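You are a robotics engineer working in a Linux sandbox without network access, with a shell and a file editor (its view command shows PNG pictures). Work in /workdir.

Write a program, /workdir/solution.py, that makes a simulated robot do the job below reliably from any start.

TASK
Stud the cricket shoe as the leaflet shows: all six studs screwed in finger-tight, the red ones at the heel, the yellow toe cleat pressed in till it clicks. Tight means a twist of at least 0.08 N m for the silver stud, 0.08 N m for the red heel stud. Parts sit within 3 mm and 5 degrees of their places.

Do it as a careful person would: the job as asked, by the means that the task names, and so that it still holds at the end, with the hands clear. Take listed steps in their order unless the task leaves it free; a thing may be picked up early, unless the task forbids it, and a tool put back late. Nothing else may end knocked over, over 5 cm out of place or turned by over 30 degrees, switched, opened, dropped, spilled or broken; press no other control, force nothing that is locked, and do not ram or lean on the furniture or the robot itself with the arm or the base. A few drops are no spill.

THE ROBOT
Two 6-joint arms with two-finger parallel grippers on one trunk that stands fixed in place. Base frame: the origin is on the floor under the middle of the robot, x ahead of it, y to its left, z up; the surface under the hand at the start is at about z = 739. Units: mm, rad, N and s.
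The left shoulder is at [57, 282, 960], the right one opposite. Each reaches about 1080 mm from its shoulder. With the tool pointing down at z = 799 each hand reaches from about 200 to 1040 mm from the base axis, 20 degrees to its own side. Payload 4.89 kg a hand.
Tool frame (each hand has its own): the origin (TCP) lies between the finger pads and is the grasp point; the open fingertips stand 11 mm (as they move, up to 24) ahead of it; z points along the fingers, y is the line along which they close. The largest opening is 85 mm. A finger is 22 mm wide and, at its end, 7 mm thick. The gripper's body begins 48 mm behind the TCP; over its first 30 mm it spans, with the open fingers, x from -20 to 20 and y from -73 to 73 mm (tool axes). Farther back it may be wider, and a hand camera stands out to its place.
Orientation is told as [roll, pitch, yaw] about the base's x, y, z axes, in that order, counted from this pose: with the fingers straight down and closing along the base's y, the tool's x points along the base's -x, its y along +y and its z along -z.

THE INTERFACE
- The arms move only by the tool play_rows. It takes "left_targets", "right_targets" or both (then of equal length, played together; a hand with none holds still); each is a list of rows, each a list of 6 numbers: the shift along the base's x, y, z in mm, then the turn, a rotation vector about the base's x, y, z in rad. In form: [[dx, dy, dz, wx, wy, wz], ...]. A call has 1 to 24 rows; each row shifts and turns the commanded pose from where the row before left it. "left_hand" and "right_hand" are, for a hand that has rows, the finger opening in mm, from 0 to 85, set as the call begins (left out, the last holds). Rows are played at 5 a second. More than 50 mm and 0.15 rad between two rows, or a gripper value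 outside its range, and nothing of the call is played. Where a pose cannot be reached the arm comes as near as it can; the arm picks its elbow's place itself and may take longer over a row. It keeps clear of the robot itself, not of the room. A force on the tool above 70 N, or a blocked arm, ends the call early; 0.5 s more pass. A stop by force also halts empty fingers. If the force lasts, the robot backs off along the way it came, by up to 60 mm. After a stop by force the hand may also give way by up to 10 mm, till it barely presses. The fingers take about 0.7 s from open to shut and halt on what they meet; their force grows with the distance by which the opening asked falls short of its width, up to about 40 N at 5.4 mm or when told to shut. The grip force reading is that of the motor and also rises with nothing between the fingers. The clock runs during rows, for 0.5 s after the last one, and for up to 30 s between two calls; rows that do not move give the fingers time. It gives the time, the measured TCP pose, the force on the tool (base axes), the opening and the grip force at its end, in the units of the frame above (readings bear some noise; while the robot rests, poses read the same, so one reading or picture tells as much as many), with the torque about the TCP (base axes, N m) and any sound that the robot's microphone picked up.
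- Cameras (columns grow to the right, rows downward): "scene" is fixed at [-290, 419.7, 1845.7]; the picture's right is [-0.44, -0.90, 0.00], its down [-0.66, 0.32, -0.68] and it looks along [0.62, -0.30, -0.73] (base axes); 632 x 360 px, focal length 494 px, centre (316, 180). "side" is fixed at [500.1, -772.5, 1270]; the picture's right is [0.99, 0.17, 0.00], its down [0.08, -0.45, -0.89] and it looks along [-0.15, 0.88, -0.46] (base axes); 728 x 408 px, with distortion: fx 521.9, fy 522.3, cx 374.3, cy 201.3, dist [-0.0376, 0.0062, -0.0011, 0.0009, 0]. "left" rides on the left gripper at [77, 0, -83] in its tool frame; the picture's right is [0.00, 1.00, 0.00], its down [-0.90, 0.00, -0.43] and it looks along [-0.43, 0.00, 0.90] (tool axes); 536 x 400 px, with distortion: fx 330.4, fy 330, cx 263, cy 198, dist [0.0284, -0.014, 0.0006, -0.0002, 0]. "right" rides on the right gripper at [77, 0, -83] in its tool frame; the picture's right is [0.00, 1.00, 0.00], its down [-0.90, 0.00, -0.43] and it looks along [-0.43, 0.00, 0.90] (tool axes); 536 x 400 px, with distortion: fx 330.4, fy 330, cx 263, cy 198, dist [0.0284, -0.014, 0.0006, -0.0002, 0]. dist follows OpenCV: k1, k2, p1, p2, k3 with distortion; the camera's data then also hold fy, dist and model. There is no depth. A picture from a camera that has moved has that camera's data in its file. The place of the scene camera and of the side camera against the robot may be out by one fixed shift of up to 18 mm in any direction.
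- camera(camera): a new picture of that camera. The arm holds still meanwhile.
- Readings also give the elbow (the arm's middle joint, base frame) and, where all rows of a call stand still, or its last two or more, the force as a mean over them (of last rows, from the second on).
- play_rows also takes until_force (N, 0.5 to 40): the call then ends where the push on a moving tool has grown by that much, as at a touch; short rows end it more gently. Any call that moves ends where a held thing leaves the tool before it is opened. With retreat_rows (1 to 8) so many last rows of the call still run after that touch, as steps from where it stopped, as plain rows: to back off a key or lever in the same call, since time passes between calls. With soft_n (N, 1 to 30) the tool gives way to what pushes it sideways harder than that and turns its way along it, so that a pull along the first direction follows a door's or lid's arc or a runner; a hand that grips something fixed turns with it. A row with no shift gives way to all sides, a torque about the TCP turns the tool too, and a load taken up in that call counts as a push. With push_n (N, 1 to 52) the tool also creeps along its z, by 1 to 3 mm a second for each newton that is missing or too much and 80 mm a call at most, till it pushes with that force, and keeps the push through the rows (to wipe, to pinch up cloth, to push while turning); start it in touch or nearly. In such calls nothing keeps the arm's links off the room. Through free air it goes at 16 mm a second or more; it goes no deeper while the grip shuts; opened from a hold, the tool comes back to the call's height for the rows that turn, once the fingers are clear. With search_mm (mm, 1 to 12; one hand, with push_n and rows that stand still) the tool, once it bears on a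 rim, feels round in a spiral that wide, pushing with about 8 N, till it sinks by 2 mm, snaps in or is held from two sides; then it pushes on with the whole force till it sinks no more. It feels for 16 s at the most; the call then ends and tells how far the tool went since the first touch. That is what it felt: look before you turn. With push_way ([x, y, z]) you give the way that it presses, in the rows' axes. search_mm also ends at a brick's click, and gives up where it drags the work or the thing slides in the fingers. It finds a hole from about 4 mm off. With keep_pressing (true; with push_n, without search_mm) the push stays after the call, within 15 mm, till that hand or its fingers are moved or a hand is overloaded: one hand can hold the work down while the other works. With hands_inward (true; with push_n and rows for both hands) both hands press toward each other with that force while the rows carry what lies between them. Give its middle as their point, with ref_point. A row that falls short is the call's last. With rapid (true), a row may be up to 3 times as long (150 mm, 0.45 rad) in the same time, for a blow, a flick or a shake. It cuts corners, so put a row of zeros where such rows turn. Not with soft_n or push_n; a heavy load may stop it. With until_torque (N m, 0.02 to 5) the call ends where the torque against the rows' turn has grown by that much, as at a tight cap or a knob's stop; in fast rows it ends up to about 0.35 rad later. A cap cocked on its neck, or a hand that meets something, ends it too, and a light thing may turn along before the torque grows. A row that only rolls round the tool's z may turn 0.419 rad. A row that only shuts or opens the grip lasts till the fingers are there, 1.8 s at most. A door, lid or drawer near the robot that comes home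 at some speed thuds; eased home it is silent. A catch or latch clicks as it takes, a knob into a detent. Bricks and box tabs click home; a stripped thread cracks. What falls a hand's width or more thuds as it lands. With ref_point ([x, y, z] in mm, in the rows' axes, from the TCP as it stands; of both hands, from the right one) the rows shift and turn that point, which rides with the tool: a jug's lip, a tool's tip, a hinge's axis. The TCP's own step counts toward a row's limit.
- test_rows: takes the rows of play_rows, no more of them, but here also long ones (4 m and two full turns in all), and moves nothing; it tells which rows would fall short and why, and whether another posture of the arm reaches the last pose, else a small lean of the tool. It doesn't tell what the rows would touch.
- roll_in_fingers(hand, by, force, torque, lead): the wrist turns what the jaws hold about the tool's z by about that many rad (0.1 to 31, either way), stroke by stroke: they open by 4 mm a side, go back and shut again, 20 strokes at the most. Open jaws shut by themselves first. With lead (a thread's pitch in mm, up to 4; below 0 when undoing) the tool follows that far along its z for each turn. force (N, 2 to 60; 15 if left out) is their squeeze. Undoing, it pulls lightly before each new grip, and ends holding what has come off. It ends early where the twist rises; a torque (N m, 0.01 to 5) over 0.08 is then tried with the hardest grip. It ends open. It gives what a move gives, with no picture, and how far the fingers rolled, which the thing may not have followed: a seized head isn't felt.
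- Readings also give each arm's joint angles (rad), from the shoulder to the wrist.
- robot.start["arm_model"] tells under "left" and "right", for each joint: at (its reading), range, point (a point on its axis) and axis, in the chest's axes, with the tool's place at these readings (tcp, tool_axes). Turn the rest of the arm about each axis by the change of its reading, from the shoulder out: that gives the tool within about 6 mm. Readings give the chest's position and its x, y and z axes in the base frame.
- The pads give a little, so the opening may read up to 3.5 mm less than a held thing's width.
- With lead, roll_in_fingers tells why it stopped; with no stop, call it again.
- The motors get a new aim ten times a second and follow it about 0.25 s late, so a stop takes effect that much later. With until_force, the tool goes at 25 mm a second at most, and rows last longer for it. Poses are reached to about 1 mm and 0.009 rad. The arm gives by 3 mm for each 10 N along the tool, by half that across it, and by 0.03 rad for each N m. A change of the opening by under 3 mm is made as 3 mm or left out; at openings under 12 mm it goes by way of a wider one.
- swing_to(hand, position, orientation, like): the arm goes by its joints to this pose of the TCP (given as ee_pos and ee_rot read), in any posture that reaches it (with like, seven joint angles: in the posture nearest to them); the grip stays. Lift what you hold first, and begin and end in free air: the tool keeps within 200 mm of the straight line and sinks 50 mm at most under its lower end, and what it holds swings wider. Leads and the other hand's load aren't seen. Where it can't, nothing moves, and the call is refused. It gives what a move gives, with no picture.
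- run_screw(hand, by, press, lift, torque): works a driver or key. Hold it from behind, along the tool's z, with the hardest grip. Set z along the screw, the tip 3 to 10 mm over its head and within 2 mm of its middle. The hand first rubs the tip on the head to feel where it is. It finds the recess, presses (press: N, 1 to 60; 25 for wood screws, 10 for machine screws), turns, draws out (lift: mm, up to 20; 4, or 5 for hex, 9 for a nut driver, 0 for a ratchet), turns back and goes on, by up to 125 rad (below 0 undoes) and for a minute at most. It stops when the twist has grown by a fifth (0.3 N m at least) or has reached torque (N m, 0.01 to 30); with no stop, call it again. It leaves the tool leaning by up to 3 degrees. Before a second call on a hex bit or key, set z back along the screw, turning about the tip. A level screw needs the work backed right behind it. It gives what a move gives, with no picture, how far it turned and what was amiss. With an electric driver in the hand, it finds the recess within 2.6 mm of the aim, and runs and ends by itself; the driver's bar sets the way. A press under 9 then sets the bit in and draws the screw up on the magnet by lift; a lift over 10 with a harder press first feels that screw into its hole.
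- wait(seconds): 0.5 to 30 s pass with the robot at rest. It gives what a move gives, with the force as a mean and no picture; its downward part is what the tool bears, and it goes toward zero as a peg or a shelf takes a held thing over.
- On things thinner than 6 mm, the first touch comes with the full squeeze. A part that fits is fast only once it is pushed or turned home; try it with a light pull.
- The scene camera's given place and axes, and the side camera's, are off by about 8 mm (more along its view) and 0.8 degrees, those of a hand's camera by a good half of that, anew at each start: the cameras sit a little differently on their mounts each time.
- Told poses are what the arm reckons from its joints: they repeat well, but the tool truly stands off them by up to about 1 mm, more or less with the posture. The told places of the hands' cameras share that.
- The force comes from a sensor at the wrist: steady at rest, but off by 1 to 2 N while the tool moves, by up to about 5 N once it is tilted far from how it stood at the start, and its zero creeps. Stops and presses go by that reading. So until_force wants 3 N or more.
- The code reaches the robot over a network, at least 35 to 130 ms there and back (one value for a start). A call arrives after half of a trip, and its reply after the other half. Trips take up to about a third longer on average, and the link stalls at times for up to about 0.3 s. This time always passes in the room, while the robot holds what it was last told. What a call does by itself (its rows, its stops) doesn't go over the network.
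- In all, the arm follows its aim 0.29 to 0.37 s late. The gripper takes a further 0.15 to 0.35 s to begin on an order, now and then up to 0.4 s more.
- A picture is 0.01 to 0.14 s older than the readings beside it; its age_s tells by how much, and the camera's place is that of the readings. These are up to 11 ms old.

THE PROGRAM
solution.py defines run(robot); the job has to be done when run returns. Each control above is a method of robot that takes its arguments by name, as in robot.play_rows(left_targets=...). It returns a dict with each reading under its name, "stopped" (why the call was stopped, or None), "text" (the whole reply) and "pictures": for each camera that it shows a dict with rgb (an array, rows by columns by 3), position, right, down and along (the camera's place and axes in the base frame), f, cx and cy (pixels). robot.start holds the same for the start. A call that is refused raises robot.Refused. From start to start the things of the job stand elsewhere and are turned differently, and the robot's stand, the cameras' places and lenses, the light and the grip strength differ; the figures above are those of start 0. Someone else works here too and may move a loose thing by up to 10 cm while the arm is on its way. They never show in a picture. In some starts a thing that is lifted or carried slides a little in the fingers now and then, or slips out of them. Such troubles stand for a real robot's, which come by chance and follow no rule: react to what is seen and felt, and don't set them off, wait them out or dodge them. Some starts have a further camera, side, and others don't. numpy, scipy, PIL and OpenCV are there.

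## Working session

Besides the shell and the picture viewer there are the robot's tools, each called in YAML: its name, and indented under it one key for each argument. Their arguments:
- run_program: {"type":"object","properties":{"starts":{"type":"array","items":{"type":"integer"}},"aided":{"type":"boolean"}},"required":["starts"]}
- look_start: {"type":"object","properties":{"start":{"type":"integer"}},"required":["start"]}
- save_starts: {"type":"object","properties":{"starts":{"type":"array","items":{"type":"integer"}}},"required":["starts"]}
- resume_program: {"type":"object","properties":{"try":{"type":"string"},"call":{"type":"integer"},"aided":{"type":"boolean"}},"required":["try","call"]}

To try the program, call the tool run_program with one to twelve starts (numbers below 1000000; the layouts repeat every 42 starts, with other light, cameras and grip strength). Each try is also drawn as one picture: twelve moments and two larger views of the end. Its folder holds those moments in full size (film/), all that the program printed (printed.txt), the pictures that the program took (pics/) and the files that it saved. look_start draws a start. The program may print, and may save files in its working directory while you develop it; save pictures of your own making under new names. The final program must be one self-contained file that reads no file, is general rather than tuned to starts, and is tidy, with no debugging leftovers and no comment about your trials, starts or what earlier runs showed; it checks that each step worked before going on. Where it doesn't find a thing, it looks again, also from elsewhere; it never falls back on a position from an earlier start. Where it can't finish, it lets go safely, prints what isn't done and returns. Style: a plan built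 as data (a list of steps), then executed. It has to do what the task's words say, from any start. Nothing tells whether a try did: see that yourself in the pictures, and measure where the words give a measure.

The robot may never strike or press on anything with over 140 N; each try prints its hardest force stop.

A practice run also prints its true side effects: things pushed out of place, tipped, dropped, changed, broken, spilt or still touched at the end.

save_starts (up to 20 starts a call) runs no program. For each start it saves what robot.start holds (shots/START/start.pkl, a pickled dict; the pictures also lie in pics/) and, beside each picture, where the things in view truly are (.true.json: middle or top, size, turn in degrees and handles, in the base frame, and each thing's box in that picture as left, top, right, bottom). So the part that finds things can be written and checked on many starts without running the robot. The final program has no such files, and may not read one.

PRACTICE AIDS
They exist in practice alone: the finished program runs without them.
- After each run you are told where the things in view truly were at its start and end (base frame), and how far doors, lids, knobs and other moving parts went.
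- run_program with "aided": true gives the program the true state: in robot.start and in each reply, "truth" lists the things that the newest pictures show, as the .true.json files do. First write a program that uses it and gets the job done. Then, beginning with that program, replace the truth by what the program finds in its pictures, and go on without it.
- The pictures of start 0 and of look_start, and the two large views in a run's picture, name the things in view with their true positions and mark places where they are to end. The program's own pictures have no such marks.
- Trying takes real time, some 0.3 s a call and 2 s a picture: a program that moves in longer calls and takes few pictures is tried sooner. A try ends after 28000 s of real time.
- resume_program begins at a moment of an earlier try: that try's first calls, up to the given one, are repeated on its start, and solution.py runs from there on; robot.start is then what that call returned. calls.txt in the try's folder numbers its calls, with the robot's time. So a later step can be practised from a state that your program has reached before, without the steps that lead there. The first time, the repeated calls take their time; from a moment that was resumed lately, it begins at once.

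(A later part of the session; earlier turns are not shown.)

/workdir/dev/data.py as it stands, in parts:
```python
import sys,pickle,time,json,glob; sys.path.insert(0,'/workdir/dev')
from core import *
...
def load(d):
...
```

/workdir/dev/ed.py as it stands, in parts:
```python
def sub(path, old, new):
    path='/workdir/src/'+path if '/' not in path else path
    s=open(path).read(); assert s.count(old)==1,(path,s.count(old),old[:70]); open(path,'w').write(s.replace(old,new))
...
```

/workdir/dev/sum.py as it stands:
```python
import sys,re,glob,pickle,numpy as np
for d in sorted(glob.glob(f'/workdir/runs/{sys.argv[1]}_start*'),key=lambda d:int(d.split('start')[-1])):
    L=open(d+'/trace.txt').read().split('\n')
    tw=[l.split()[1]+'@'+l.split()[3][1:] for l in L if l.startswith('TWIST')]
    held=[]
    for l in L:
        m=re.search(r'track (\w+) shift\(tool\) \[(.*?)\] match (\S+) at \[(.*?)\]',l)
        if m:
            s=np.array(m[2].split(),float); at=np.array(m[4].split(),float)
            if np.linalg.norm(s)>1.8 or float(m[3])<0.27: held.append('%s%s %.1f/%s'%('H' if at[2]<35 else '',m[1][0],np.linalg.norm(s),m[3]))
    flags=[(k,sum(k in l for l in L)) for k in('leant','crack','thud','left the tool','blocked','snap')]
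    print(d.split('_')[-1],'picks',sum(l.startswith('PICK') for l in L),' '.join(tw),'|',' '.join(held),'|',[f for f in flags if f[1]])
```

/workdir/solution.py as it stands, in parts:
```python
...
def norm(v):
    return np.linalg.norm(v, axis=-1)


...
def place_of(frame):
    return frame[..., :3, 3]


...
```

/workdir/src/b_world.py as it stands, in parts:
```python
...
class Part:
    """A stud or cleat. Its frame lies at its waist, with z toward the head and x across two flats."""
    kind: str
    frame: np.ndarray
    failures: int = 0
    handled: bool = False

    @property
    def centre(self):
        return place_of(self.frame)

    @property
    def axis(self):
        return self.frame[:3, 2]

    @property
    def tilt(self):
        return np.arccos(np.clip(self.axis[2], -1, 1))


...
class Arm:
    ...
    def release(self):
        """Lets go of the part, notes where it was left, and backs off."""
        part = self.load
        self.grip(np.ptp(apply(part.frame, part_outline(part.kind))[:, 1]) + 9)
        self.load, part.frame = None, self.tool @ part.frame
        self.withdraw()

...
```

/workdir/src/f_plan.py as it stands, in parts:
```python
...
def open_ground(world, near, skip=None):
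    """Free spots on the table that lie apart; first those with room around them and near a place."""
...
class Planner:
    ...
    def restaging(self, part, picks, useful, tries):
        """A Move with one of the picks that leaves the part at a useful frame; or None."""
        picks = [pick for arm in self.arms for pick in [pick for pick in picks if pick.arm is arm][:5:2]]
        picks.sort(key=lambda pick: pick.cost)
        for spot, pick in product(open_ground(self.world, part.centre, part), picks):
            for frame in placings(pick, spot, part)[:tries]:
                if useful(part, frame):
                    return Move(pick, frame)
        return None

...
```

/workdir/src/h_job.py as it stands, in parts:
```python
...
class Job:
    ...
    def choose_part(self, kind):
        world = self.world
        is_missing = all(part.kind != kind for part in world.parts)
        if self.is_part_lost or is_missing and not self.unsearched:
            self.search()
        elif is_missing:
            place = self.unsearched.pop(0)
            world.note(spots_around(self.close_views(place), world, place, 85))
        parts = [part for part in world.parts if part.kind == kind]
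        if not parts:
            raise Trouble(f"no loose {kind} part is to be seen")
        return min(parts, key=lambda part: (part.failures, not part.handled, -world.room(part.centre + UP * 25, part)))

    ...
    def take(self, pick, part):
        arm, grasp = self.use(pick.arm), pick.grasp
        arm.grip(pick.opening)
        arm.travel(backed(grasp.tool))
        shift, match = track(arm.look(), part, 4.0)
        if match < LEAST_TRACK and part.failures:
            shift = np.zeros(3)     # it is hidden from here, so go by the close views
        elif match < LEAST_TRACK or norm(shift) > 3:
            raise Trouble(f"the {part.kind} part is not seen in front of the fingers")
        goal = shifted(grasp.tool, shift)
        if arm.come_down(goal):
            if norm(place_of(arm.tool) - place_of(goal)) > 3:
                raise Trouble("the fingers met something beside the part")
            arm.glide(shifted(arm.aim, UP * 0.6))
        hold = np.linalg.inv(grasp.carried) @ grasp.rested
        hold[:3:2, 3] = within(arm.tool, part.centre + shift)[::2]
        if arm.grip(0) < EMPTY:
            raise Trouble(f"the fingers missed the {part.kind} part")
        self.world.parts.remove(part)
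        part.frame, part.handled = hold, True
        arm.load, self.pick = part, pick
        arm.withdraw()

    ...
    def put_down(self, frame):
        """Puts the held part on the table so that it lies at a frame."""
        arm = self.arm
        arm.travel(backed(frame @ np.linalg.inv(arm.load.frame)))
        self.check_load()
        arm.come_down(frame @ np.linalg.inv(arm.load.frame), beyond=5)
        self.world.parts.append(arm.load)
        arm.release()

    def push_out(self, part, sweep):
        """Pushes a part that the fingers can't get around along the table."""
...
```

```bash
cd /workdir && cat > /tmp/e2.py <<'E'
import sys; sys.path.insert(0,'/workdir/dev')
from ed import *
sub('b_world.py','''    handled: bool = False
''','''    left_at: tuple = ()     # the frames at which it has been put down
''')
sub('h_job.py','not part.handled,','not part.left_at,')
sub('h_job.py','''        part.frame, part.handled = hold, True
        arm.load, self.pick = part, pick
''','''        part.frame, arm.load, self.pick = hold, part, pick
''')
sub('h_job.py','''        self.world.parts.append(arm.load)
        arm.release()
''','''        self.world.parts.append(arm.load)
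        arm.load.left_at += (frame,)
        arm.release()
''')
sub('f_plan.py','''        picks = [pick for arm in self.arms for pick in [pick for pick in picks if pick.arm is arm][:5:2]]
        picks.sort(key=lambda pick: pick.cost)
        for spot, pick in product(open_ground(self.world, part.centre, part), picks):
''','''        def times_tried(option):
            spot, pick = option
            return sum(norm((place_of(frame) - spot)[:2]) < 30 and abs(frame[2, 2] - pick.grasp.rested[2, 2]) < 0.2
                       for frame in part.left_at)

        picks = [pick for arm in self.arms for pick in [pick for pick in picks if pick.arm is arm][:5:2]]
        picks.sort(key=lambda pick: pick.cost)
        for spot, pick in sorted(product(open_ground(self.world, part.centre, part), picks), key=times_tried):
''')
E
python /tmp/e2.py; sh dev/build.sh && python dev/lint.py solution.py; sh dev/build.sh src/z_run.py dev/run5.py
```

```text
def run
long lines []
```

run_program:
  starts: [4207,4210,4211,4212,4213,4214,4215,4216,4217,4218,4219]
  aided: true

```text
start 4207: the program ran to its end; ended at 1509 s after 707 calls; force stops 0; side effects: none; picture: runs/036_start4207/film.png
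truly, at the start (base frame, mm): silver stud middle [702.0, 115.0, 760.0], turned -41.0 degrees; silver stud middle [685.0, -95.0, 760.0], turned 21.0 degrees; silver stud middle [694.0, -159.0, 760.0], turned 121.0 degrees; silver stud middle [551.0, -240.0, 760.0], turned -58.0 degrees; red heel stud middle [711.0, -7.0, 759.0], turned -164.0 degrees; red heel stud middle [658.0, -234.0, 758.0], turned -77.0 degrees; yellow toe cleat middle [705.0, -42.0, 757.0], turned 163.0 degrees; long stud block middle [618.0, -179.0, 759.0], turned -93.0 degrees; black riser middle [676.0, -392.0, 771.0], turned -89.0 degrees; orange clamp knob middle [585.0, -397.0, 758.0], turned -93.0 degrees; orange nozzle middle [684.0, 239.0, 794.0], turned -95.0 degrees; dark side brush middle [794.0, -434.0, 766.0], turned -93.0 degrees; flat tread brush middle [588.0, -528.0, 770.0], turned -95.0 degrees; short stud block middle [630.0, 51.0, 759.0], turned -93.0 degrees
truly, at the end (base frame, mm): silver stud middle [737.0, -102.0, 926.0], turned 93.0 degrees; silver stud middle [736.0, -150.0, 926.0], turned 50.0 degrees; silver stud middle [798.0, -106.0, 926.0], turned -105.0 degrees; silver stud middle [790.0, -153.0, 926.0], turned 129.0 degrees; red heel stud middle [796.0, 12.0, 929.0], turned -80.0 degrees; red heel stud middle [751.0, 14.0, 929.0], turned -21.0 degrees; yellow toe cleat middle [762.0, -195.0, 930.0], turned 9.0 degrees
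Trying to press home the toe cleat: the cleat did not click.
Trying to press home the toe cleat: the cleat did not click.
Trying to press home the toe cleat: the cleat did not click.
Not done: press home the toe cleat; inspect the toe cleat

start 4210: the program ran to its end; ended at 1549 s after 747 calls; force stops 0; side effects: none; picture: runs/036_start4210/film.png
truly, at the start (base frame, mm): silver stud middle [713.0, 105.0, 752.0], turned 143.0 degrees; silver stud middle [671.0, -99.0, 751.0], turned 82.0 degrees; silver stud middle [555.0, -89.0, 752.0], turned 127.0 degrees; silver stud middle [606.0, -263.0, 752.0], turned 86.0 degrees; red heel stud middle [632.0, 48.0, 767.0], turned -97.0 degrees; red heel stud middle [670.0, -163.0, 750.0], turned 22.0 degrees; yellow toe cleat middle [569.0, 56.0, 750.0], turned 61.0 degrees; long stud block middle [614.0, -136.0, 751.0], turned -96.0 degrees; black riser middle [653.0, -348.0, 764.0], turned -93.0 degrees; orange clamp knob middle [563.0, -347.0, 751.0], turned -97.0 degrees
truly, at the end (base frame, mm): silver stud middle [732.0, -62.0, 919.0], turned -41.0 degrees; silver stud middle [728.0, -110.0, 919.0], turned -30.0 degrees; silver stud middle [793.0, -69.0, 919.0], turned -103.0 degrees; silver stud middle [782.0, -116.0, 919.0], turned 131.0 degrees; red heel stud middle [632.0, 48.0, 767.0], turned -97.0 degrees; red heel stud middle [798.0, 48.0, 921.0], turned -18.0 degrees; yellow toe cleat middle [569.0, 56.0, 750.0], turned 61.0 degrees
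silver stud in the far ball socket: no silver part is where one was seen.
silver stud in the near ball socket: the silver part is not seen in front of the fingers.
silver stud in the near front socket: the left hand was stopped: stopped in row 11 (left hand): the held thing left the tool.
red stud in the near heel socket: no loose red part is to be seen.
Not done: set a red stud in the near heel socket; tighten the near heel stud; inspect the near heel stud; set a yellow cleat in th

start 4211: the program ran to its end; ended at 1344 s after 662 calls; force stops 0; side effects: none; picture: runs/036_start4211/film.png
truly, at the start (base frame, mm): silver stud middle [368.0, 133.0, 749.0], turned 157.0 degrees; silver stud middle [304.0, -75.0, 749.0], turned 161.0 degrees; silver stud middle [341.0, -128.0, 749.0], turned 176.0 degrees; silver stud middle [326.0, -339.0, 749.0], turned 36.0 degrees; red heel stud middle [339.0, 28.0, 747.0], turned -163.0 degrees; red heel stud middle [435.0, -206.0, 747.0], turned -108.0 degrees; yellow toe cleat middle [441.0, 3.0, 746.0], turned 11.0 degrees; long air duct middle [632.0, 281.0, 799.0], turned -92.0 degrees; orange nozzle middle [507.0, 298.0, 783.0], turned -97.0 degrees; short air duct middle [626.0, 211.0, 772.0], turned -92.0 degrees; orange nozzle middle [455.0, 227.0, 783.0], turned -97.0 degrees; boot warmer base middle [593.0, 455.0, 767.0], turned -95.0 degrees; stud leaflet middle [805.0, -79.0, 871.0], turned -96.0 degrees; boot warmer leaflet middle [846.0, 432.0, 871.0], turned -95.0 degrees; black riser middle [424.0, -403.0, 760.0], turned -91.0 degrees; dark side brush middle [540.0, -449.0, 755.0], turned -95.0 degrees
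truly, at the end (base frame, mm): silver stud middle [547.0, -168.0, 915.0], turned -40.0 degrees; silver stud middle [556.0, -121.0, 915.0], turned -37.0 degrees; silver stud middle [496.0, -115.0, 915.0], turned 20.0 degrees; silver stud middle [493.0, -163.0, 915.0], turned 77.0 degrees; red heel stud middle [513.0, 0.0, 918.0], turned -150.0 degrees; red heel stud middle [559.0, -4.0, 918.0], turned 92.0 degrees; yellow toe cleat middle [515.0, -209.0, 915.0], turned 48.0 degrees; charcoal filter middle [434.0, 530.0, 764.0], turned -91.0 degrees; flat tread brush middle [331.0, -535.0, 759.0], turned -97.0 degrees
red stud in the near heel socket: the left hand was stopped: stopped in row 14 (left hand): the held thing left the tool.
The shoe is studded.

start 4212: the program ran to its end; ended at 1510 s after 722 calls; force stops 0; side effects: none; picture: runs/036_start4212/film.png
truly, at the start (base frame, mm): silver stud middle [348.0, 102.0, 750.0], turned -90.0 degrees; silver stud middle [390.0, -124.0, 750.0], turned 107.0 degrees; silver stud middle [260.0, -180.0, 750.0], turned 135.0 degrees; silver stud middle [420.0, -295.0, 750.0], turned -63.0 degrees; red heel stud middle [387.0, -16.0, 748.0], turned -144.0 degrees; red heel stud middle [329.0, -297.0, 748.0], turned -170.0 degrees; yellow toe cleat middle [374.0, -87.0, 747.0], turned 167.0 degrees; long air duct middle [537.0, 235.0, 800.0], turned -87.0 degrees; short air duct middle [537.0, 165.0, 773.0], turned -87.0 degrees; orange nozzle middle [410.0, 240.0, 784.0], turned -92.0 degrees; orange nozzle middle [366.0, 165.0, 784.0], turned -92.0 degrees; stud leaflet middle [707.0, -51.0, 872.0], turned -100.0 degrees; dark side brush middle [514.0, -500.0, 756.0], turned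 -90.0 degrees; black riser middle [394.0, -465.0, 761.0], turned -86.0 degrees; boot warmer leaflet middle [736.0, 406.0, 872.0], turned -90.0 degrees; boot warmer base middle [482.0, 405.0, 768.0], turned -90.0 degrees
truly, at the end (base frame, mm): silver stud middle [440.0, -220.0, 916.0], turned 10.0 degrees; silver stud middle [438.0, -172.0, 916.0], turned -108.0 degrees; silver stud middle [499.0, -172.0, 916.0], turned -42.0 degrees; silver stud middle [494.0, -220.0, 916.0], turned -105.0 degrees; red heel stud middle [491.0, -55.0, 919.0], turned 25.0 degrees; red heel stud middle [445.0, -55.0, 919.0], turned 22.0 degrees; yellow toe cleat middle [466.0, -263.0, 916.0], turned 122.0 degrees; black riser middle [394.0, -465.0, 761.0], turned -86.0 degrees
The shoe is studded.

start 4213: the program ran to its end; ended at 1640 s after 782 calls; force stops 0; side effects: none; picture: runs/036_start4213/film.png
truly, at the start (base frame, mm): silver stud middle [401.0, 214.0, 758.0], turned 164.0 degrees; silver stud middle [472.0, -27.0, 758.0], turned 49.0 degrees; silver stud middle [358.0, -77.0, 758.0], turned -11.0 degrees; silver stud middle [308.0, -117.0, 758.0], turned 1.0 degrees; red heel stud middle [347.0, 101.0, 756.0], turned -18.0 degrees; red heel stud middle [571.0, -187.0, 759.0], turned 12.0 degrees; yellow toe cleat middle [387.0, -32.0, 756.0], turned -140.0 degrees; long air duct middle [644.0, 358.0, 809.0], turned -91.0 degrees; short air duct middle [639.0, 288.0, 781.0], turned -91.0 degrees; stud leaflet middle [740.0, -73.0, 881.0], turned -97.0 degrees; orange nozzle middle [518.0, 372.0, 792.0], turned -96.0 degrees; orange nozzle middle [468.0, 300.0, 792.0], turned -96.0 degrees; long stud block middle [524.0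, -179.0, 757.0], turned -115.0 degrees; boot warmer leaflet middle [854.0, 514.0, 881.0], turned -94.0 degrees; boot warmer base middle [601.0, 531.0, 776.0], turned -94.0 degrees; black riser middle [452.0, -330.0, 770.0], turned -90.0 degrees
truly, at the end (base frame, mm): silver stud middle [577.0, -45.0, 925.0], turned -90.0 degrees; silver stud middle [515.0, -89.0, 925.0], turned -158.0 degrees; silver stud middle [517.0, -41.0, 925.0], turned -153.0 degrees; silver stud middle [569.0, -93.0, 925.0], turned -155.0 degrees; red heel stud middle [577.0, 72.0, 927.0], turned 38.0 degrees; red heel stud middle [531.0, 75.0, 927.0], turned 98.0 degrees; yellow toe cleat middle [538.0, -134.0, 924.0], turned 147.0 degrees; flat tread brush middle [362.0, -465.0, 768.0], turned -96.0 degrees; filter hood middle [432.0, 483.0, 759.0], turned -94.0 degrees; charcoal filter middle [440.0, 603.0, 773.0], turned -90.0 degrees; orange nozzle middle [518.0, 372.0, 792.0], turned -96.0 degrees
truly, parts that move: light switch rocker turns from -7 (shut) to 7 (open) degrees: 7 at the start, 7 to 7 on the way, 7 at the end
silver stud in the near ball socket: no silver part is where one was seen.
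silver stud in the near ball socket: the right hand was stopped: stopped in row 22 (right hand): the held thing left the tool.
red stud in the near heel socket: no red part is where one was seen.
red stud in the near heel socket: the left hand was stopped: stopped in row 10 (left hand): the held thing left the tool.
The shoe is studded.

start 4214: the program ran to its end; ended at 1196 s after 574 calls; force stops 0; side effects: none; picture: runs/036_start4214/film.png
truly, at the start (base frame, mm): silver stud middle [420.0, 139.0, 752.0], turned 71.0 degrees; silver stud middle [372.0, -44.0, 752.0], turned 60.0 degrees; silver stud middle [297.0, -155.0, 752.0], turned 40.0 degrees; silver stud middle [405.0, -295.0, 752.0], turned 155.0 degrees; red heel stud middle [433.0, 55.0, 750.0], turned 162.0 degrees; red heel stud middle [310.0, -199.0, 750.0], turned 29.0 degrees; yellow toe cleat middle [345.0, 37.0, 750.0], turned -163.0 degrees; long stud block middle [381.0, -163.0, 751.0], turned -92.0 degrees; black riser middle [443.0, -375.0, 764.0], turned -88.0 degrees; dark side brush middle [562.0, -415.0, 758.0], turned -92.0 degrees; orange nozzle middle [438.0, 256.0, 786.0], turned -94.0 degrees; long air duct middle [612.0, 319.0, 803.0], turned -89.0 degrees; orange nozzle middle [486.0, 329.0, 786.0], turned -94.0 degrees; stud leaflet middle [758.0, -26.0, 875.0], turned -110.0 degrees; orange clamp knob middle [353.0, -382.0, 751.0], turned -92.0 degrees; short air duct middle [610.0, 249.0, 775.0], turned -89.0 degrees
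truly, at the end (base frame, mm): silver stud middle [499.0, -132.0, 918.0], turned 140.0 degrees; silver stud middle [498.0, -84.0, 918.0], turned -98.0 degrees; silver stud middle [559.0, -86.0, 918.0], turned 79.0 degrees; silver stud middle [553.0, -134.0, 918.0], turned -63.0 degrees; red heel stud middle [509.0, 33.0, 921.0], turned 32.0 degrees; red heel stud middle [555.0, 31.0, 921.0], turned -85.0 degrees; yellow toe cleat middle [523.0, -176.0, 918.0], turned 99.0 degrees; charcoal filter middle [400.0, 557.0, 767.0], turned -88.0 degrees; flat tread brush middle [358.0, -513.0, 762.0], turned -94.0 degrees; filter hood middle [396.0, 437.0, 753.0], turned -92.0 degrees
silver stud in the far ball socket: no silver part is where one was seen.
The shoe is studded.

start 4215: the program ran to its end; ended at 1437 s after 809 calls; force stops 0; side effects: none; picture: runs/036_start4215/film.png
truly, at the start (base frame, mm): silver stud middle [747.0, 137.0, 740.0], turned -10.0 degrees; silver stud middle [809.0, -95.0, 740.0], turned 148.0 degrees; silver stud middle [731.0, -139.0, 753.0], turned -71.0 degrees; silver stud middle [774.0, -290.0, 740.0], turned -81.0 degrees; red heel stud middle [721.0, 36.0, 755.0], turned -58.0 degrees; red heel stud middle [653.0, -221.0, 738.0], turned 111.0 degrees; yellow toe cleat middle [709.0, -6.0, 738.0], turned -162.0 degrees; orange nozzle middle [728.0, 249.0, 775.0], turned -85.0 degrees; long stud block middle [738.0, -160.0, 740.0], turned -71.0 degrees
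truly, at the end (base frame, mm): silver stud middle [900.0, -70.0, 907.0], turned -40.0 degrees; silver stud middle [848.0, -124.0, 907.0], turned -48.0 degrees; silver stud middle [840.0, -77.0, 907.0], turned 135.0 degrees; silver stud middle [901.0, -118.0, 907.0], turned 50.0 degrees; red heel stud middle [833.0, 40.0, 909.0], turned 162.0 degrees; red heel stud middle [878.0, 45.0, 909.0], turned -90.0 degrees; yellow toe cleat middle [879.0, -164.0, 906.0], turned -160.0 degrees
The shoe is studded.

start 4216: the program ran to its end; ended at 1371 s after 633 calls; force stops 0; side effects: none; picture: runs/036_start4216/film.png
truly, at the start (base frame, mm): silver stud middle [282.0, 209.0, 743.0], turned 152.0 degrees; silver stud middle [260.0, -65.0, 743.0], turned 5.0 degrees; silver stud middle [373.0, -131.0, 743.0], turned -98.0 degrees; silver stud middle [253.0, -233.0, 743.0], turned -8.0 degrees; red heel stud middle [303.0, 85.0, 741.0], turned -19.0 degrees; red heel stud middle [267.0, -171.0, 741.0], turned -62.0 degrees; yellow toe cleat middle [382.0, 44.0, 741.0], turned 96.0 degrees; long air duct middle [570.0, 346.0, 794.0], turned -90.0 degrees; short air duct middle [567.0, 276.0, 766.0], turned -90.0 degrees; boot warmer leaflet middle [777.0, 506.0, 866.0], turned -93.0 degrees; orange nozzle middle [444.0, 358.0, 777.0], turned -95.0 degrees; orange nozzle middle [395.0, 285.0, 777.0], turned -95.0 degrees; dark side brush middle [509.0, -386.0, 749.0], turned -93.0 degrees; black riser middle [391.0, -346.0, 755.0], turned -89.0 degrees; boot warmer base middle [524.0, 519.0, 761.0], turned -93.0 degrees; long stud block middle [331.0, -132.0, 742.0], turned -93.0 degrees
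truly, at the end (base frame, mm): silver stud middle [511.0, -58.0, 910.0], turned -95.0 degrees; silver stud middle [504.0, -106.0, 910.0], turned -157.0 degrees; silver stud middle [450.0, -103.0, 910.0], turned 20.0 degrees; silver stud middle [450.0, -55.0, 910.0], turned -160.0 degrees; red heel stud middle [463.0, 61.0, 912.0], turned -88.0 degrees; red heel stud middle [509.0, 59.0, 912.0], turned -26.0 degrees; yellow toe cleat middle [473.0, -147.0, 909.0], turned -154.0 degrees; orange nozzle middle [444.0, 358.0, 777.0], turned -95.0 degrees
red stud in the far heel socket: no red part is where one was seen.
The shoe is studded.

start 4217: the program ran to its end; ended at 1095 s after 541 calls; force stops 0; side effects: none; picture: runs/036_start4217/film.png
truly, at the start (base frame, mm): silver stud middle [805.0, 123.0, 746.0], turned -50.0 degrees; silver stud middle [808.0, -54.0, 746.0], turned 173.0 degrees; silver stud middle [775.0, -114.0, 746.0], turned 24.0 degrees; silver stud middle [653.0, -248.0, 746.0], turned 37.0 degrees; red heel stud middle [680.0, 81.0, 744.0], turned 88.0 degrees; red heel stud middle [760.0, -165.0, 744.0], turned 58.0 degrees; yellow toe cleat middle [763.0, 62.0, 744.0], turned 103.0 degrees; orange nozzle middle [790.0, 291.0, 780.0], turned -96.0 degrees; orange nozzle middle [839.0, 363.0, 780.0], turned -96.0 degrees; filter hood middle [753.0, 473.0, 747.0], turned -94.0 degrees
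truly, at the end (base frame, mm): silver stud middle [840.0, -53.0, 916.0], turned -77.0 degrees; silver stud middle [891.0, -102.0, 912.0], turned -71.0 degrees; silver stud middle [1008.0, -415.0, 744.0], turned -43.0 degrees; silver stud middle [900.0, -54.0, 912.0], turned 142.0 degrees; red heel stud middle [680.0, 81.0, 744.0], turned 88.0 degrees; red heel stud middle [760.0, -165.0, 744.0], turned 58.0 degrees; yellow toe cleat middle [763.0, 62.0, 744.0], turned 103.0 degrees
silver stud in the far front socket: the fingers missed the silver part.
silver stud in the far front socket: the right hand was stopped: stopped in row 12 (right hand): the held thing left the tool.
silver stud in the near ball socket: no silver part is where one was seen.
Trying to tighten the near ball stud: the stud does not get tight.
Not done: tighten the near ball stud; inspect the near ball stud; set a silver stud in the near front socket; tighten the near fro

start 4218: the program ran to its end; ended at 1691 s after 827 calls; force stops 0; side effects: none; picture: runs/036_start4218/film.png
truly, at the start (base frame, mm): silver stud middle [598.0, 116.0, 758.0], turned 124.0 degrees; silver stud middle [518.0, -11.0, 757.0], turned 84.0 degrees; silver stud middle [443.0, -122.0, 758.0], turned 107.0 degrees; silver stud middle [458.0, -268.0, 758.0], turned 59.0 degrees; red heel stud middle [484.0, 143.0, 756.0], turned 4.0 degrees; red heel stud middle [563.0, -162.0, 756.0], turned 102.0 degrees; yellow toe cleat middle [497.0, 0.0, 756.0], turned 60.0 degrees; long stud block middle [501.0, -130.0, 758.0], turned -97.0 degrees; black riser middle [561.0, -339.0, 770.0], turned -92.0 degrees; orange nozzle middle [605.0, 291.0, 793.0], turned -98.0 degrees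; orange clamp knob middle [470.0, -339.0, 757.0], turned -96.0 degrees
truly, at the end (base frame, mm): silver stud middle [635.0, -101.0, 925.0], turned -92.0 degrees; silver stud middle [639.0, -53.0, 925.0], turned 151.0 degrees; silver stud middle [689.0, -107.0, 925.0], turned -150.0 degrees; silver stud middle [699.0, -60.0, 925.0], turned -87.0 degrees; red heel stud middle [659.0, 63.0, 927.0], turned 100.0 degrees; red heel stud middle [704.0, 58.0, 927.0], turned 160.0 degrees; yellow toe cleat middle [656.0, -146.0, 924.0], turned 170.0 degrees; flat tread brush middle [466.0, -469.0, 769.0], turned -98.0 degrees
silver stud in the near front socket: the silver part is not seen in front of the fingers.
silver stud in the near front socket: the fingers missed the silver part.
silver stud in the near front socket: no silver part is where one was seen.
red stud in the far heel socket: the right hand was stopped: stopped in row 7 (right hand): the held thing left the tool.
The shoe is studded.

start 4219: the program ran to its end; ended at 1438 s after 637 calls; force stops 0; side effects: none; picture: runs/036_start4219/film.png
truly, at the start (base frame, mm): silver stud middle [475.0, 79.0, 740.0], turned 157.0 degrees; silver stud middle [310.0, -72.0, 740.0], turned 55.0 degrees; silver stud middle [373.0, -226.0, 740.0], turned -111.0 degrees; silver stud middle [477.0, -223.0, 740.0], turned 180.0 degrees; red heel stud middle [330.0, 35.0, 738.0], turned 20.0 degrees; red heel stud middle [320.0, -199.0, 738.0], turned 29.0 degrees; yellow toe cleat middle [429.0, -6.0, 738.0], turned 122.0 degrees; dark side brush middle [586.0, -442.0, 746.0], turned -89.0 degrees; boot brush leaflet middle [814.0, -636.0, 863.0], turned -89.0 degrees; long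 air duct middle [593.0, 294.0, 791.0], turned -86.0 degrees; black riser middle [465.0, -409.0, 752.0], turned -85.0 degrees; orange nozzle middle [423.0, 220.0, 774.0], turned -91.0 degrees; short air duct middle [595.0, 224.0, 763.0], turned -86.0 degrees; orange nozzle middle [466.0, 296.0, 774.0], turned -91.0 degrees; boot brush base middle [555.0, -642.0, 780.0], turned -89.0 degrees
truly, at the end (base frame, mm): silver stud middle [560.0, -162.0, 907.0], turned -101.0 degrees; silver stud middle [564.0, -114.0, 907.0], turned -98.0 degrees; silver stud middle [503.0, -115.0, 907.0], turned 80.0 degrees; silver stud middle [506.0, -163.0, 907.0], turned 78.0 degrees; red heel stud middle [507.0, 2.0, 909.0], turned -28.0 degrees; red heel stud middle [553.0, 3.0, 909.0], turned -27.0 degrees; yellow toe cleat middle [533.0, -206.0, 906.0], turned 74.0 degrees; charcoal filter middle [368.0, 519.0, 755.0], turned -85.0 degrees
silver stud in the near ball socket: the silver part is not seen in front of the fingers.
silver stud in the near front socket: no silver part is where one was seen.
The shoe is studded.
```

```bash
cd /workdir && python dev/sum.py 036 | cut -c1-250 | grep -E "4207|4210|4217"; awk '/===== toe/{p=1} p' runs/036_start4207/trace.txt | grep -v "close_views\|camera\|look_from" | tail -n +8 | head -75 | cut -c1-190
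```

```text
start4207 picks 14 0.24@7.77 0.25@7.8 0.24@7.78 0.26@7.77 0.21@7.78 0.12@7.63 0.05@7.69 0.24@7.78 | Hr 5.2/0.12 Hy 4.8/0.35 | []
start4210 picks 13 0.34@7.77 0.24@7.79 0.34@7.75 0.19@7.77 0.2@8.8 0.31@7.77 | Hs 1.6/0.17 s 0.4/0.18 | [('left the tool', 2)]
start4217 picks 7 0.22@7.77 0.19@7.76 0.29@7.8 | Hs 0.6/0.26 s 0.3/0.21 Hs 1.1/0.20 | [('thud', 1), ('left the tool', 2)]
   > track yellow shift(tool) [ 0.07 -0.64  0.03] match 0.48 at [ 8.37  0.17 63.14]
637 1375.1 r glide<come_down<take 4 [690.2, -40.9, 784.4] [-0.007, -0.749, -0.126] F [-0.3, 1.0, 0.7] Tz -0.1 w 23.6 0.0
638 1378.1 r glide<come_down<take 11 [690.2, -41.0, 776.5] [-0.007, -0.749, -0.126] F [-0.8, 1.1, 0.5] Tz -0.13 w 23.6 0.2
639 1379.5 r grip<take<_t 1 [690.0, -39.9, 776.6] [-0.005, -0.757, -0.127] F [0.2, 0.5, 0.5] Tz -0.08 w 15.2 30.6
640 1381.5 r withdraw<take<_t 6 [667.0, -37.6, 810.1] [-0.005, -0.75, -0.125] F [-0.2, 1.4, 0.1] Tz -0.17 w 15.2 30.8
641 1389.8 r travel<offer<_o 18 [776.9, -192.7, 976.4] [0.003, -0.004, 0.129] F [0.0, 0.1, 0.8] Tz -0.01 w 15.2 30.6
   > track yellow shift(tool) [ 3.91 -0.41  2.84] match 0.35 at [ 2.92 -0.   21.87]
   TRUE yellow [775.0, -193.0, 952.0] yaw 7.0 tilt 47 [940.0, 965.0]
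643 1391.6 r glide<come_down<offer 3 [764.7, -194.6, 969.2] [0.003, -0.004, 0.129] F [0.0, 0.1, 0.4] Tz -0.03 w 15.2 30.4
644 1396.4 r glide<come_down<offer 20 [764.7, -194.3, 954.3] [0.003, -0.004, 0.129] F [0.2, 0.1, 1.1] Tz -0.01 w 15.2 30.1
645 1397.6 r glide<offer<_o 2 [764.6, -194.4, 953.9] [0.002, -0.004, 0.129] F [-0.2, 0.2, 2.5] Tz -0.01 w 15.2 30.5
OFFER socket shift [-0.   -0.42 -0.02] tip [ 0.28  0.07 -7.11] pulled [0.1 0.  0.6]
   TRUE yellow [763.0, -195.0, 930.0] yaw 7.0 tilt 47 [917.0, 942.0]
646 1399.0 r glide<begin<set_in 3 [764.6, -194.5, 953.8] [0.002, -0.004, 0.129] F [-0.3, -0.4, 5.4] Tz -0.01 w 15.2 30.3
647 1400.6 r glide<begin<set_in 4 [764.5, -194.5, 953.8] [0.003, -0.004, 0.129] F [0.2, 0.0, 1.3] Tz 0.0 w 15.2 30.7
648 1402.0 r grip<release<begin 1 [764.5, -194.5, 953.8] [0.003, -0.004, 0.129] F [-0.1, 0.4, 1.2] Tz -0.01 w 24.0 0.2
649 1404.0 r withdraw<release<begin 6 [764.1, -194.4, 997.1] [0.003, -0.004, 0.129] F [-0.2, 0.4, 0.6] Tz -0.05 w 24.0 0.1
650 1405.6 r grip<finish<fasten 1 [764.1, -194.4, 997.5] [0.003, -0.002, 0.129] F [-0.4, 0.5, 0.1] Tz -0.07 w 0.0 23.7
651 1406.8 r travel<finish<fasten 2 [760.7, -195.6, 1001.3] [0.003, -0.004, 0.129] F [0.2, 0.5, 0.6] Tz -0.03 w 0.0 24.9
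652 1409.2 r glide<come_down<finish 4 [760.5, -195.5, 966.2] [0.003, -0.004, 0.129] F [0.0, 0.5, 1.1] Tz 0.01 w 0.0 24.4
653 1411.8 r glide<come_down<finish 15 [760.6, -195.4, 962.5] [0.003, -0.002, 0.129] F [-0.2, 0.0, 1.8] Tz 0.01 w 0.0 24.3 stopped in row 10 (right hand): the force on the tool changed by as
654 1413.4 r glide<finish<fasten 4 [760.7, -195.4, 962.2] [0.002, -0.004, 0.129] F [-1.0, -0.8, 6.4] Tz 0.0 w 0.0 21.0
655 1415.0 r glide<finish<fasten 4 [759.1, -195.4, 962.1] [0.003, -0.005, 0.129] F [-1.6, 0.0, 10.4] Tz 0.0 w 0.0 21.0
656 1416.6 r glide<finish<fasten 4 [759.2, -195.3, 961.9] [0.002, -0.007, 0.129] F [-1.4, 0.1, 13.9] Tz 0.0 w 0.0 20.9
657 1418.2 r glide<finish<fasten 4 [759.6, -195.2, 961.9] [-0.003, -0.004, 0.129] F [-1.5, 0.7, 17.6] Tz -0.01 w 0.0 21.6
658 1419.8 r glide<finish<fasten 4 [759.0, -195.4, 961.8] [-0.003, -0.007, 0.129] F [-1.9, 1.5, 23.5] Tz -0.02 w 0.0 21.2
659 1421.4 r glide<finish<fasten 4 [759.3, -195.2, 961.7] [-0.005, -0.007, 0.129] F [-3.0, 0.0, 27.6] Tz -0.02 w 0.0 21.4
660 1423.0 r glide<finish<fasten 4 [758.8, -195.3, 961.6] [-0.003, -0.01, 0.129] F [-2.8, 1.2, 32.8] Tz -0.01 w 0.0 20.9
661 1424.6 r glide<finish<fasten 4 [758.9, -195.0, 961.7] [-0.005, -0.012, 0.129] F [-3.5, -0.4, 36.8] Tz -0.04 w 0.0 21.0
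662 1426.2 r glide<finish<fasten 4 [758.0, -195.0, 961.5] [-0.005, -0.016, 0.129] F [-3.7, 0.8, 42.5] Tz -0.03 w 0.0 20.8
663 1427.8 r glide<finish<fasten 4 [758.0, -195.1, 961.4] [-0.003, -0.016, 0.129] F [-4.8, 1.1, 46.5] Tz -0.03 w 0.0 21.4
664 1429.4 r glide<finish<fasten 4 [757.3, -194.9, 961.4] [-0.005, -0.021, 0.129] F [-3.8, 0.6, 51.8] Tz -0.02 w 0.0 20.9
665 1431.0 r glide<finish<fasten 4 [757.2, -194.7, 961.4] [-0.007, -0.023, 0.129] F [-4.3, -1.0, 55.7] Tz -0.03 w 0.0 20.9
666 1434.2 r glide<finish<fasten 12 [760.0, -195.0, 962.0] [-0.005, 0.0, 0.129] F [-0.8, 0.0, 7.6] Tz -0.02 w 0.0 21.6
667 1436.2 r withdraw<finish<fasten 6 [760.0, -195.2, 1001.7] [-0.003, 0.002, 0.129] F [-0.6, 0.8, 0.6] Tz -0.06 w 0.0 23.9
668 1437.9 r grip<finish<fasten 1 [760.1, -195.2, 1001.6] [-0.003, 0.002, 0.129] F [-0.5, 0.5, 0.0] Tz -0.05 w 24.8 0.1
PRINT Trying to press home the toe cleat: the cleat did not click.
669 1439.5 r grip<finish<fasten 1 [760.1, -195.2, 1001.6] [-0.003, 0.002, 0.129] F [-0.4, 0.6, 0.6] Tz -0.06 w 0.0 25.1
670 1440.7 r travel<finish<fasten 2 [760.2, -195.0, 1000.7] [-0.003, 0.002, 0.129] F [-0.3, -0.1, 0.3] Tz -0.05 w 0.0 25.2
671 1443.1 r glide<come_down<finish 4 [759.9, -195.2, 966.4] [-0.003, 0.002, 0.129] F [-0.4, 0.4, 0.8] Tz -0.02 w 0.0 24.9
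672 1445.7 r glide<come_down<finish 15 [760.2, -195.1, 962.3] [-0.003, 0.003, 0.129] F [-0.1, 0.1, 0.8] Tz -0.03 w 0.0 24.5 stopped in row 10 (right hand): the force on the tool changed by a
673 1447.3 r glide<finish<fasten 4 [760.3, -195.1, 962.1] [-0.003, 0.0, 0.129] F [-0.9, 0.1, 6.0] Tz -0.03 w 0.0 20.5
674 1448.9 r glide<finish<fasten 4 [760.6, -195.1, 962.0] [-0.005, 0.0, 0.129] F [-0.7, 0.2, 9.9] Tz -0.03 w 0.0 20.9
675 1450.5 r glide<finish<fasten 4 [759.8, -195.0, 961.9] [-0.003, -0.002, 0.129] F [-1.6, -0.1, 13.8] Tz -0.04 w 0.0 20.9
676 1452.1 r glide<finish<fasten 4 [760.5, -194.9, 961.9] [-0.005, -0.003, 0.129] F [-2.2, -0.7, 19.3] Tz -0.04 w 0.0 21.5
677 1453.7 r glide<finish<fasten 4 [759.9, -194.9, 961.7] [-0.005, -0.007, 0.129] F [-2.2, -0.3, 22.6] Tz -0.04 w 0.0 21.4
678 1455.3 r glide<finish<fasten 4 [759.5, -195.2, 961.6] [-0.004, -0.009, 0.129] F [-2.9, 1.1, 25.8] Tz -0.02 w 0.0 20.8
679 1456.9 r glide<finish<fasten 4 [759.7, -194.9, 961.6] [-0.005, -0.01, 0.129] F [-3.3, -0.8, 31.8] Tz -0.03 w 0.0 21.3
680 1458.5 r glide<finish<fasten 4 [759.6, -194.8, 961.6] [-0.005, -0.01, 0.129] F [-3.6, -0.8, 35.5] Tz -0.05 w 0.0 20.7
681 1460.1 r glide<finish<fasten 4 [758.9, -194.8, 961.5] [-0.007, -0.015, 0.129] F [-4.4, -1.3, 41.7] Tz -0.03 w 0.0 21.3
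682 1461.7 r glide<finish<fasten 4 [758.3, -195.0, 961.6] [-0.003, -0.018, 0.129] F [-3.8, 0.4, 45.7] Tz -0.04 w 0.0 21.0
683 1463.3 r glide<finish<fasten 4 [757.8, -194.8, 961.5] [-0.007, -0.02, 0.129] F [-5.3, -1.6, 51.3] Tz -0.05 w 0.0 20.5
684 1465.0 r glide<finish<fasten 4 [757.5, -194.9, 961.4] [-0.005, -0.023, 0.129] F [-4.7, 0.2, 55.6] Tz -0.03 w 0.0 21.0
685 1468.2 r glide<finish<fasten 12 [759.9, -194.8, 962.1] [-0.003, 0.0, 0.129] F [-0.9, 0.6, 6.6] Tz -0.03 w 0.0 21.0
686 1470.2 r withdraw<finish<fasten 6 [759.6, -195.0, 1002.1] [-0.003, 0.002, 0.129] F [0.0, 0.3, 0.7] Tz -0.05 w 0.0 25.3
687 1471.7 r grip<finish<fasten 1 [759.6, -195.0, 1002.2] [-0.003, 0.002, 0.138] F [-0.2, -0.1, 0.9] Tz -0.07 w 24.8 0.1
PRINT Trying to press home the toe cleat: the cleat did not click.
688 1473.1 r grip<finish<fasten 1 [759.6, -195.0, 1002.1] [-0.003, 0.002, 0.138] F [0.1, -0.1, 0.9] Tz -0.08 w 0.0 25.2
689 1474.3 r travel<finish<fasten 2 [759.8, -195.0, 1001.1] [-0.003, 0.002, 0.138] F [-0.4, -0.1, 0.2] Tz -0.06 w 0.0 24.5
690 1476.7 r glide<come_down<finish 4 [759.9, -195.8, 966.1] [0.005, 0.0, 0.129] F [-0.2, 0.4, 0.8] Tz -0.01 w 0.0 25.0
691 1479.1 r glide<come_down<finish 15 [760.2, -195.9, 962.6] [0.005, 0.002, 0.129] F [-0.6, -0.2, 1.4] Tz -0.02 w 0.0 25.2 stopped in row 9 (right hand): the force on the tool changed by as
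692 1480.7 r glide<finish<fasten 4 [760.3, -195.8, 962.3] [0.005, -0.002, 0.129] F [-0.7, -0.3, 6.3] Tz -0.01 w 0.0 20.8
693 1482.4 r glide<finish<fasten 4 [760.5, -195.8, 962.2] [0.005, -0.002, 0.129] F [-1.2, -0.5, 10.3] Tz -0.03 w 0.0 21.2
694 1484.0 r glide<finish<fasten 4 [760.6, -195.8, 962.1] [0.005, -0.003, 0.129] F [-1.8, -0.5, 13.8] Tz -0.02 w 0.0 21.0
695 1485.6 r glide<finish<fasten 4 [760.5, -195.7, 962.0] [0.004, -0.005, 0.129] F [-2.3, -0.5, 19.3] Tz -0.01 w 0.0 20.9
696 1487.2 r glide<finish<fasten 4 [760.1, -195.5, 961.9] [0.003, -0.007, 0.129] F [-2.3, -0.9, 23.3] Tz -0.01 w 0.0 21.4
697 1488.8 r glide<finish<fasten 4 [759.6, -195.5, 961.8] [0.003, -0.009, 0.129] F [-2.2, -0.7, 26.9] Tz -0.02 w 0.0 21.3
698 1490.4 r glide<finish<fasten 4 [759.6, -195.5, 961.8] [0.004, -0.01, 0.129] F [-3.0, -1.1, 32.3] Tz -0.02 w 0.0 20.9
699 1492.0 r glide<finish<fasten 4 [759.4, -195.8, 961.9] [0.007, -0.012, 0.129] F [-3.8, 1.0, 36.6] Tz -0.01 w 0.0 21.5
700 1493.6 r glide<finish<fasten 4 [759.2, -195.6, 961.9] [0.003, -0.016, 0.129] F [-4.3, -1.5, 42.4] Tz -0.02 w 0.0 21.3
701 1495.2 r glide<finish<fasten 4 [758.8, -195.3, 961.6] [-0.001, -0.018, 0.129] F [-5.0, -1.1, 46.1] Tz -0.01 w 0.0 21.2
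702 1496.8 r glide<finish<fasten 4 [758.0, -195.7, 961.3] [-0.002, -0.023, 0.129] F [-4.7, 0.5, 51.7] Tz -0.01 w 0.0 21.0
703 1498.4 r glide<finish<fasten 4 [757.7, -195.6, 961.2] [-0.002, -0.024, 0.131] F [-4.6, 0.5, 55.2] Tz -0.01 w 0.0 21.2
704 1501.6 r glide<finish<fasten 12 [760.2, -195.5, 962.1] [-0.002, -0.002, 0.129] F [-0.9, -0.3, 6.7] Tz -0.01 w 0.0 20.6
705 1503.6 r withdraw<finish<fasten 6 [759.9, -195.5, 1001.8] [-0.002, 0.0, 0.129] F [0.1, 0.1, 0.4] Tz -0.05 w 0.0 25.0
```

```bash
cd /workdir && awk '/===== toe/{p=1} p' runs/036_start4207/trace.txt | head -18 | cut -c1-190; echo; grep -n "=====\|PRINT\|SEARCH\|FOUND\|TWIST" runs/036_start4217/trace.txt | cut -c1-200; echo;  grep -n "=====\|PRINT\|SEARCH\|FOUND\|TWIST" runs/036_start4210/trace.txt | cut -c1-160 | head -40
```

```text
===== toe 1352.0
627 1356.4 l travel<look_from<close_views 13 [652.8, -2.4, 860.8] [-0.262, 0.471, 1.993] F [-0.4, 0.5, 2.4] Tz -0.09 w 24.8 0.2
628 camera left view 86
629 1358.3 l travel<look_from<close_views 5 [646.4, -65.0, 861.1] [-0.555, -0.015, 2.0] F [-0.4, -0.1, 2.4] Tz -0.02 w 24.8 0.1
630 camera left view 87
631 1361.1 l travel<look_from<close_views 9 [653.3, 47.4, 821.2] [0.002, 0.996, 2.094] F [-0.7, 0.8, 1.0] Tz -0.09 w 24.8 0.0
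632 camera left view 88
   > fit_part yellow [703.02 -41.53 758.56] tilt 37 match 0.41 off guess [ 0.18 -0.23 -0.84]
   TRUE yellow [705.0, -42.0, 757.0] yaw 163.0 tilt 90 [750.0, 765.0]
PICK right lean 43 put lean 0 to tilt 0 cost -4.3 open 24 [-51.78 -67.8    9.16]
633 1366.9 l travel<park<use 18 [389.9, 499.3, 1199.9] [0.002, -0.003, 0.0] F [-1.0, 0.6, 1.9] Tz -0.02 w 24.8 0.0
634 1368.3 r grip<take<_t 1 [389.7, -499.8, 1199.8] [-0.002, -0.002, 0.003] F [-0.4, 0.4, 0.8] Tz -0.02 w 23.6 0.1
635 1372.5 r travel<take<_t 17 [666.5, -36.5, 810.5] [-0.009, -0.749, -0.126] F [-0.5, 1.2, 0.4] Tz -0.12 w 23.6 0.0
636 camera right view 89
   > track yellow shift(tool) [ 0.07 -0.64  0.03] match 0.48 at [ 8.37  0.17 63.14]
637 1375.1 r glide<come_down<take 4 [690.2, -40.9, 784.4] [-0.007, -0.749, -0.126] F [-0.3, 1.0, 0.7] Tz -0.1 w 23.6 0.0
638 1378.1 r glide<come_down<take 11 [690.2, -41.0, 776.5] [-0.007, -0.749, -0.126] F [-0.8, 1.1, 0.5] Tz -0.13 w 23.6 0.2
639 1379.5 r grip<take<_t 1 [690.0, -39.9, 776.6] [-0.005, -0.757, -0.127] F [0.2, 0.5, 0.5] Tz -0.08 w 15.2 30.6

34:===== far ball 61.3
219:TWIST 0.22 after 37.77
224:===== far front 335.4
241:PRINT Trying to set a silver stud in the far front socket: the fingers missed the silver part.
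242:===== far front 360.7
262:PRINT Trying to set a silver stud in the far front socket: the right hand was stopped: stopped in row 12 (right hand): the held thing left the tool; the commanded pose is now the measured one.
263:===== far front 395.8
265:SEARCH from [ 89.04 -69.94 235.46]
299:FOUND []
434:TWIST 0.19 after 37.76
445:TWIST 0.29 after 37.8
450:===== near ball 715.7
459:PRINT Trying to set a silver stud in the near ball socket: no silver part is where one was seen.
460:===== near ball 724.8
594:PRINT Trying to tighten the near ball stud: the stud does not get tight.
595:PRINT Trying to tighten the near ball stud: the stud does not get tight.
596:PRINT Trying to tighten the near ball stud: the stud does not get tight.
600:PRINT Not done: tighten the near ball stud; inspect the near ball stud; set a silver stud in the near front socket; tighten the near front stud; inspect the near front stud; set a red stud in the 

33:===== far ball 58.4
42:PRINT Trying to set a silver stud in the far ball socket: no silver part is where one was seen.
43:===== far ball 69.5
139:TWIST 0.34 after 37.77
144:===== far front 247.3
214:TWIST 0.24 after 37.79
219:===== near ball 377.5
261:PRINT Trying to set a silver stud in the near ball socket: the silver part is not seen in front of the fingers.
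262:===== near ball 455.4
333:TWIST 0.34 after 37.75
338:===== near front 606.1
384:PRINT Trying to set a silver stud in the near front socket: the left hand was stopped: stopped in row 11 (left hand): the held thing left the tool; the comm
385:===== near front 686.3
387:SEARCH from [-201.01 -144.88   87.83]
420:FOUND [('silver', [-220.0, -100.0, 10.0])]
516:TWIST 0.19 after 37.77
528:TWIST 0.2 after 38.8
533:===== far heel 945.7
655:TWIST 0.31 after 37.77
660:===== near heel 1167.5
667:PRINT Trying to set a red stud in the near heel socket: no loose red part is to be seen.
668:===== near heel 1176.6
676:PRINT Trying to set a red stud in the near heel socket: no loose red part is to be seen.
677:===== near heel 1188.5
685:PRINT Trying to set a red stud in the near heel socket: no loose red part is to be seen.
686:===== near heel 1205.4
695:PRINT Trying to set a red stud in the near heel socket: no loose red part is to be seen.
696:===== near heel 1227.1
704:PRINT Trying to set a red stud in the near heel socket: no loose red part is to be seen.
705:===== near heel 1241.6
712:PRINT Trying to set a red stud in the near heel socket: no loose red part is to be seen.
713:===== near heel 1249.3
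720:PRINT Trying to set a red stud in the near heel socket: no loose red part is to be seen.
721:===== near heel 1258.7
729:PRINT Trying to set a red stud in the near heel socket: no loose red part is to be seen.
730:===== near heel 1271.8
731:SEARCH from [ 326.51 -223.78   67.53]
764:FOUND []
765:PRINT Trying to set a red stud in the near heel socket: no loose red part is to be seen.
766:===== near heel 1334.7
```

```bash
cd /workdir && cat dev/data.py dev/mock.py; ls dev
```

```text
import sys,pickle,time,json,glob; sys.path.insert(0,'/workdir/dev')
from core import *
np.set_printoptions(precision=2,suppress=True,linewidth=200)
NV=15
def load(d):
    L=pickle.load(open(d+'/log.pkl','rb'))
    V=[]
    for v in L['views']:
        w=View(v['picture'],None,v['readings'].get(v['side']+'_gripper_width'))
        w.frame=w.told@L['cal'][v['side']][0]; w.side=v['side']; w.truth=v['truth']; w.n=v['n']; w.readings=v['readings']
        r=v['readings']; s=v['side']
        w.tool=pose(r[s+'_ee_pos'],Rotation.from_euler('xyz',r[s+'_ee_rot']).as_matrix()@FINGERS_DOWN)
        V.append(w)
    return L,V
def save(im,name='a'):
    cv2.imwrite(f'/tmp/v/{name}.png',np.clip(im,0,255)[...,::-1].astype(np.uint8))
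def tile(ims,c):
    ims=[np.asarray(i,np.float32) for i in ims]
    h=max(i.shape[0] for i in ims); w=max(i.shape[1] for i in ims)
    out=np.zeros((h*((len(ims)+c-1)//c),w*c,3),np.float32)
    for k,i in enumerate(ims): out[k//c*h:k//c*h+i.shape[0],k%c*w:k%c*w+i.shape[1]]=i if i.ndim==3 else i[...,None]
    return out
def label(im,t,at=(3,12),col=(255,255,0)):
    u=np.ascontiguousarray(np.clip(im,0,255).astype(np.uint8)); cv2.putText(u,str(t),at,0,0.42,col,1); return u
def surveyed(d,clutter=True):
    L,V=load(d); w=World(); w.shoe=L['cal']['right'][1]
    for side in('left','right'):
        vs=[v for v in V[:NV] if v.side==side]; t=table_chroma(vs,w.shoe)
        for v in V:
            if v.side==side: interpret(v,t,w.shoe); v.table=t
    w.blocks=find_blocks(V[:NV],w.shoe)
    if clutter: w.clutter,w.table_edge=map_clutter(V[:NV],w)
    return L,V,w
def overlay(v,kind,f,text='',size=160,half=20):
    c=place_of(f); q=v.project(c); r=int(2*half*330/norm(place_of(v.frame)-c)); k=size/r
    im=cv2.resize(cv2.getRectSubPix(v.rgb,(r,r),tuple(map(float,q))),(size,size),interpolation=cv2.INTER_CUBIC)
    im=label(im*min(2.2,230/im.max()),text)
    px,w=outline_in(v,SHAPES[kind],f[None])
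    for p in px[0][norm(w[0])>0]:
        x,y=np.rint((p-q)*k+size/2-.5).astype(int)
        if 0<=x<size and 0<=y<size: im[y,x]=(0,255,255)
    return im
from data import *
import os
class Mock:
    class Refused(Exception): pass
    def __init__(s):
        s.T={'left':pose((390,500,1200),FINGERS_DOWN),'right':pose((390,-500,1200),FINGERS_DOWN)}; s.w={'left':85.,'right':85.}; s.rows=0; s.start=s.reply()
    def reply(s):
        r={'stopped':None,'text':''}
        for k,T in s.T.items():
            r[k+'_ee_pos']=place_of(T).copy(); r[k+'_ee_rot']=Rotation.from_matrix(T[:3,:3]@FINGERS_DOWN).as_euler('xyz'); r[k+'_gripper_width']=s.w[k]; r[k+'_force']=r[k+'_torque']=np.zeros(3)
        return r
    def play_rows(s,**k):
        for h in s.T:
            for r in k.get(h+'_targets',[]): s.T[h]=pose(place_of(s.T[h])+r[:3],turn(r[3:])@s.T[h][:3,:3]); s.rows+=1
            s.w[h]=k.get(h+'_hand',s.w[h])
        return s.reply()
def mock_job(d,nv=15):
    import data; data.NV=nv
    L,V,w=surveyed(d); m=Mock(); job=Job(m); job.world.__dict__.update(w.__dict__); job.world.parts=spot_parts(V[:nv],w)
    for s,a in job.arms.items(): a.mount_error,a.shoe=L['cal'][s]
    return job,m,L,V
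def put(job,m,side,T,w=85.):
    m.T[side]=T; m.w[side]=w; job.body.readings=m.reply()
ba0.py
build.sh
core.py
data.py
ed.py
final_v1.py
hooks.py
lib0.py
lint.py
mk_close.py
mock.py
mont.py
run1.py
run2.py
run3.py
run4.py
run5.py
run6.py
run7.py
run8.py
seg.sh
shoes.py
state.py
sum.py
t_cal.py
t_cal2.py
t_carry.py
t_carve.py
t_col.py
t_col2.py
t_dims.py
t_fing.py
t_held.py
t_leaf.py
t_map.py
t_mc.py
t_plan.py
t_pose.py
t_slide.py
t_sur.py
tq.py
tr.sh
```

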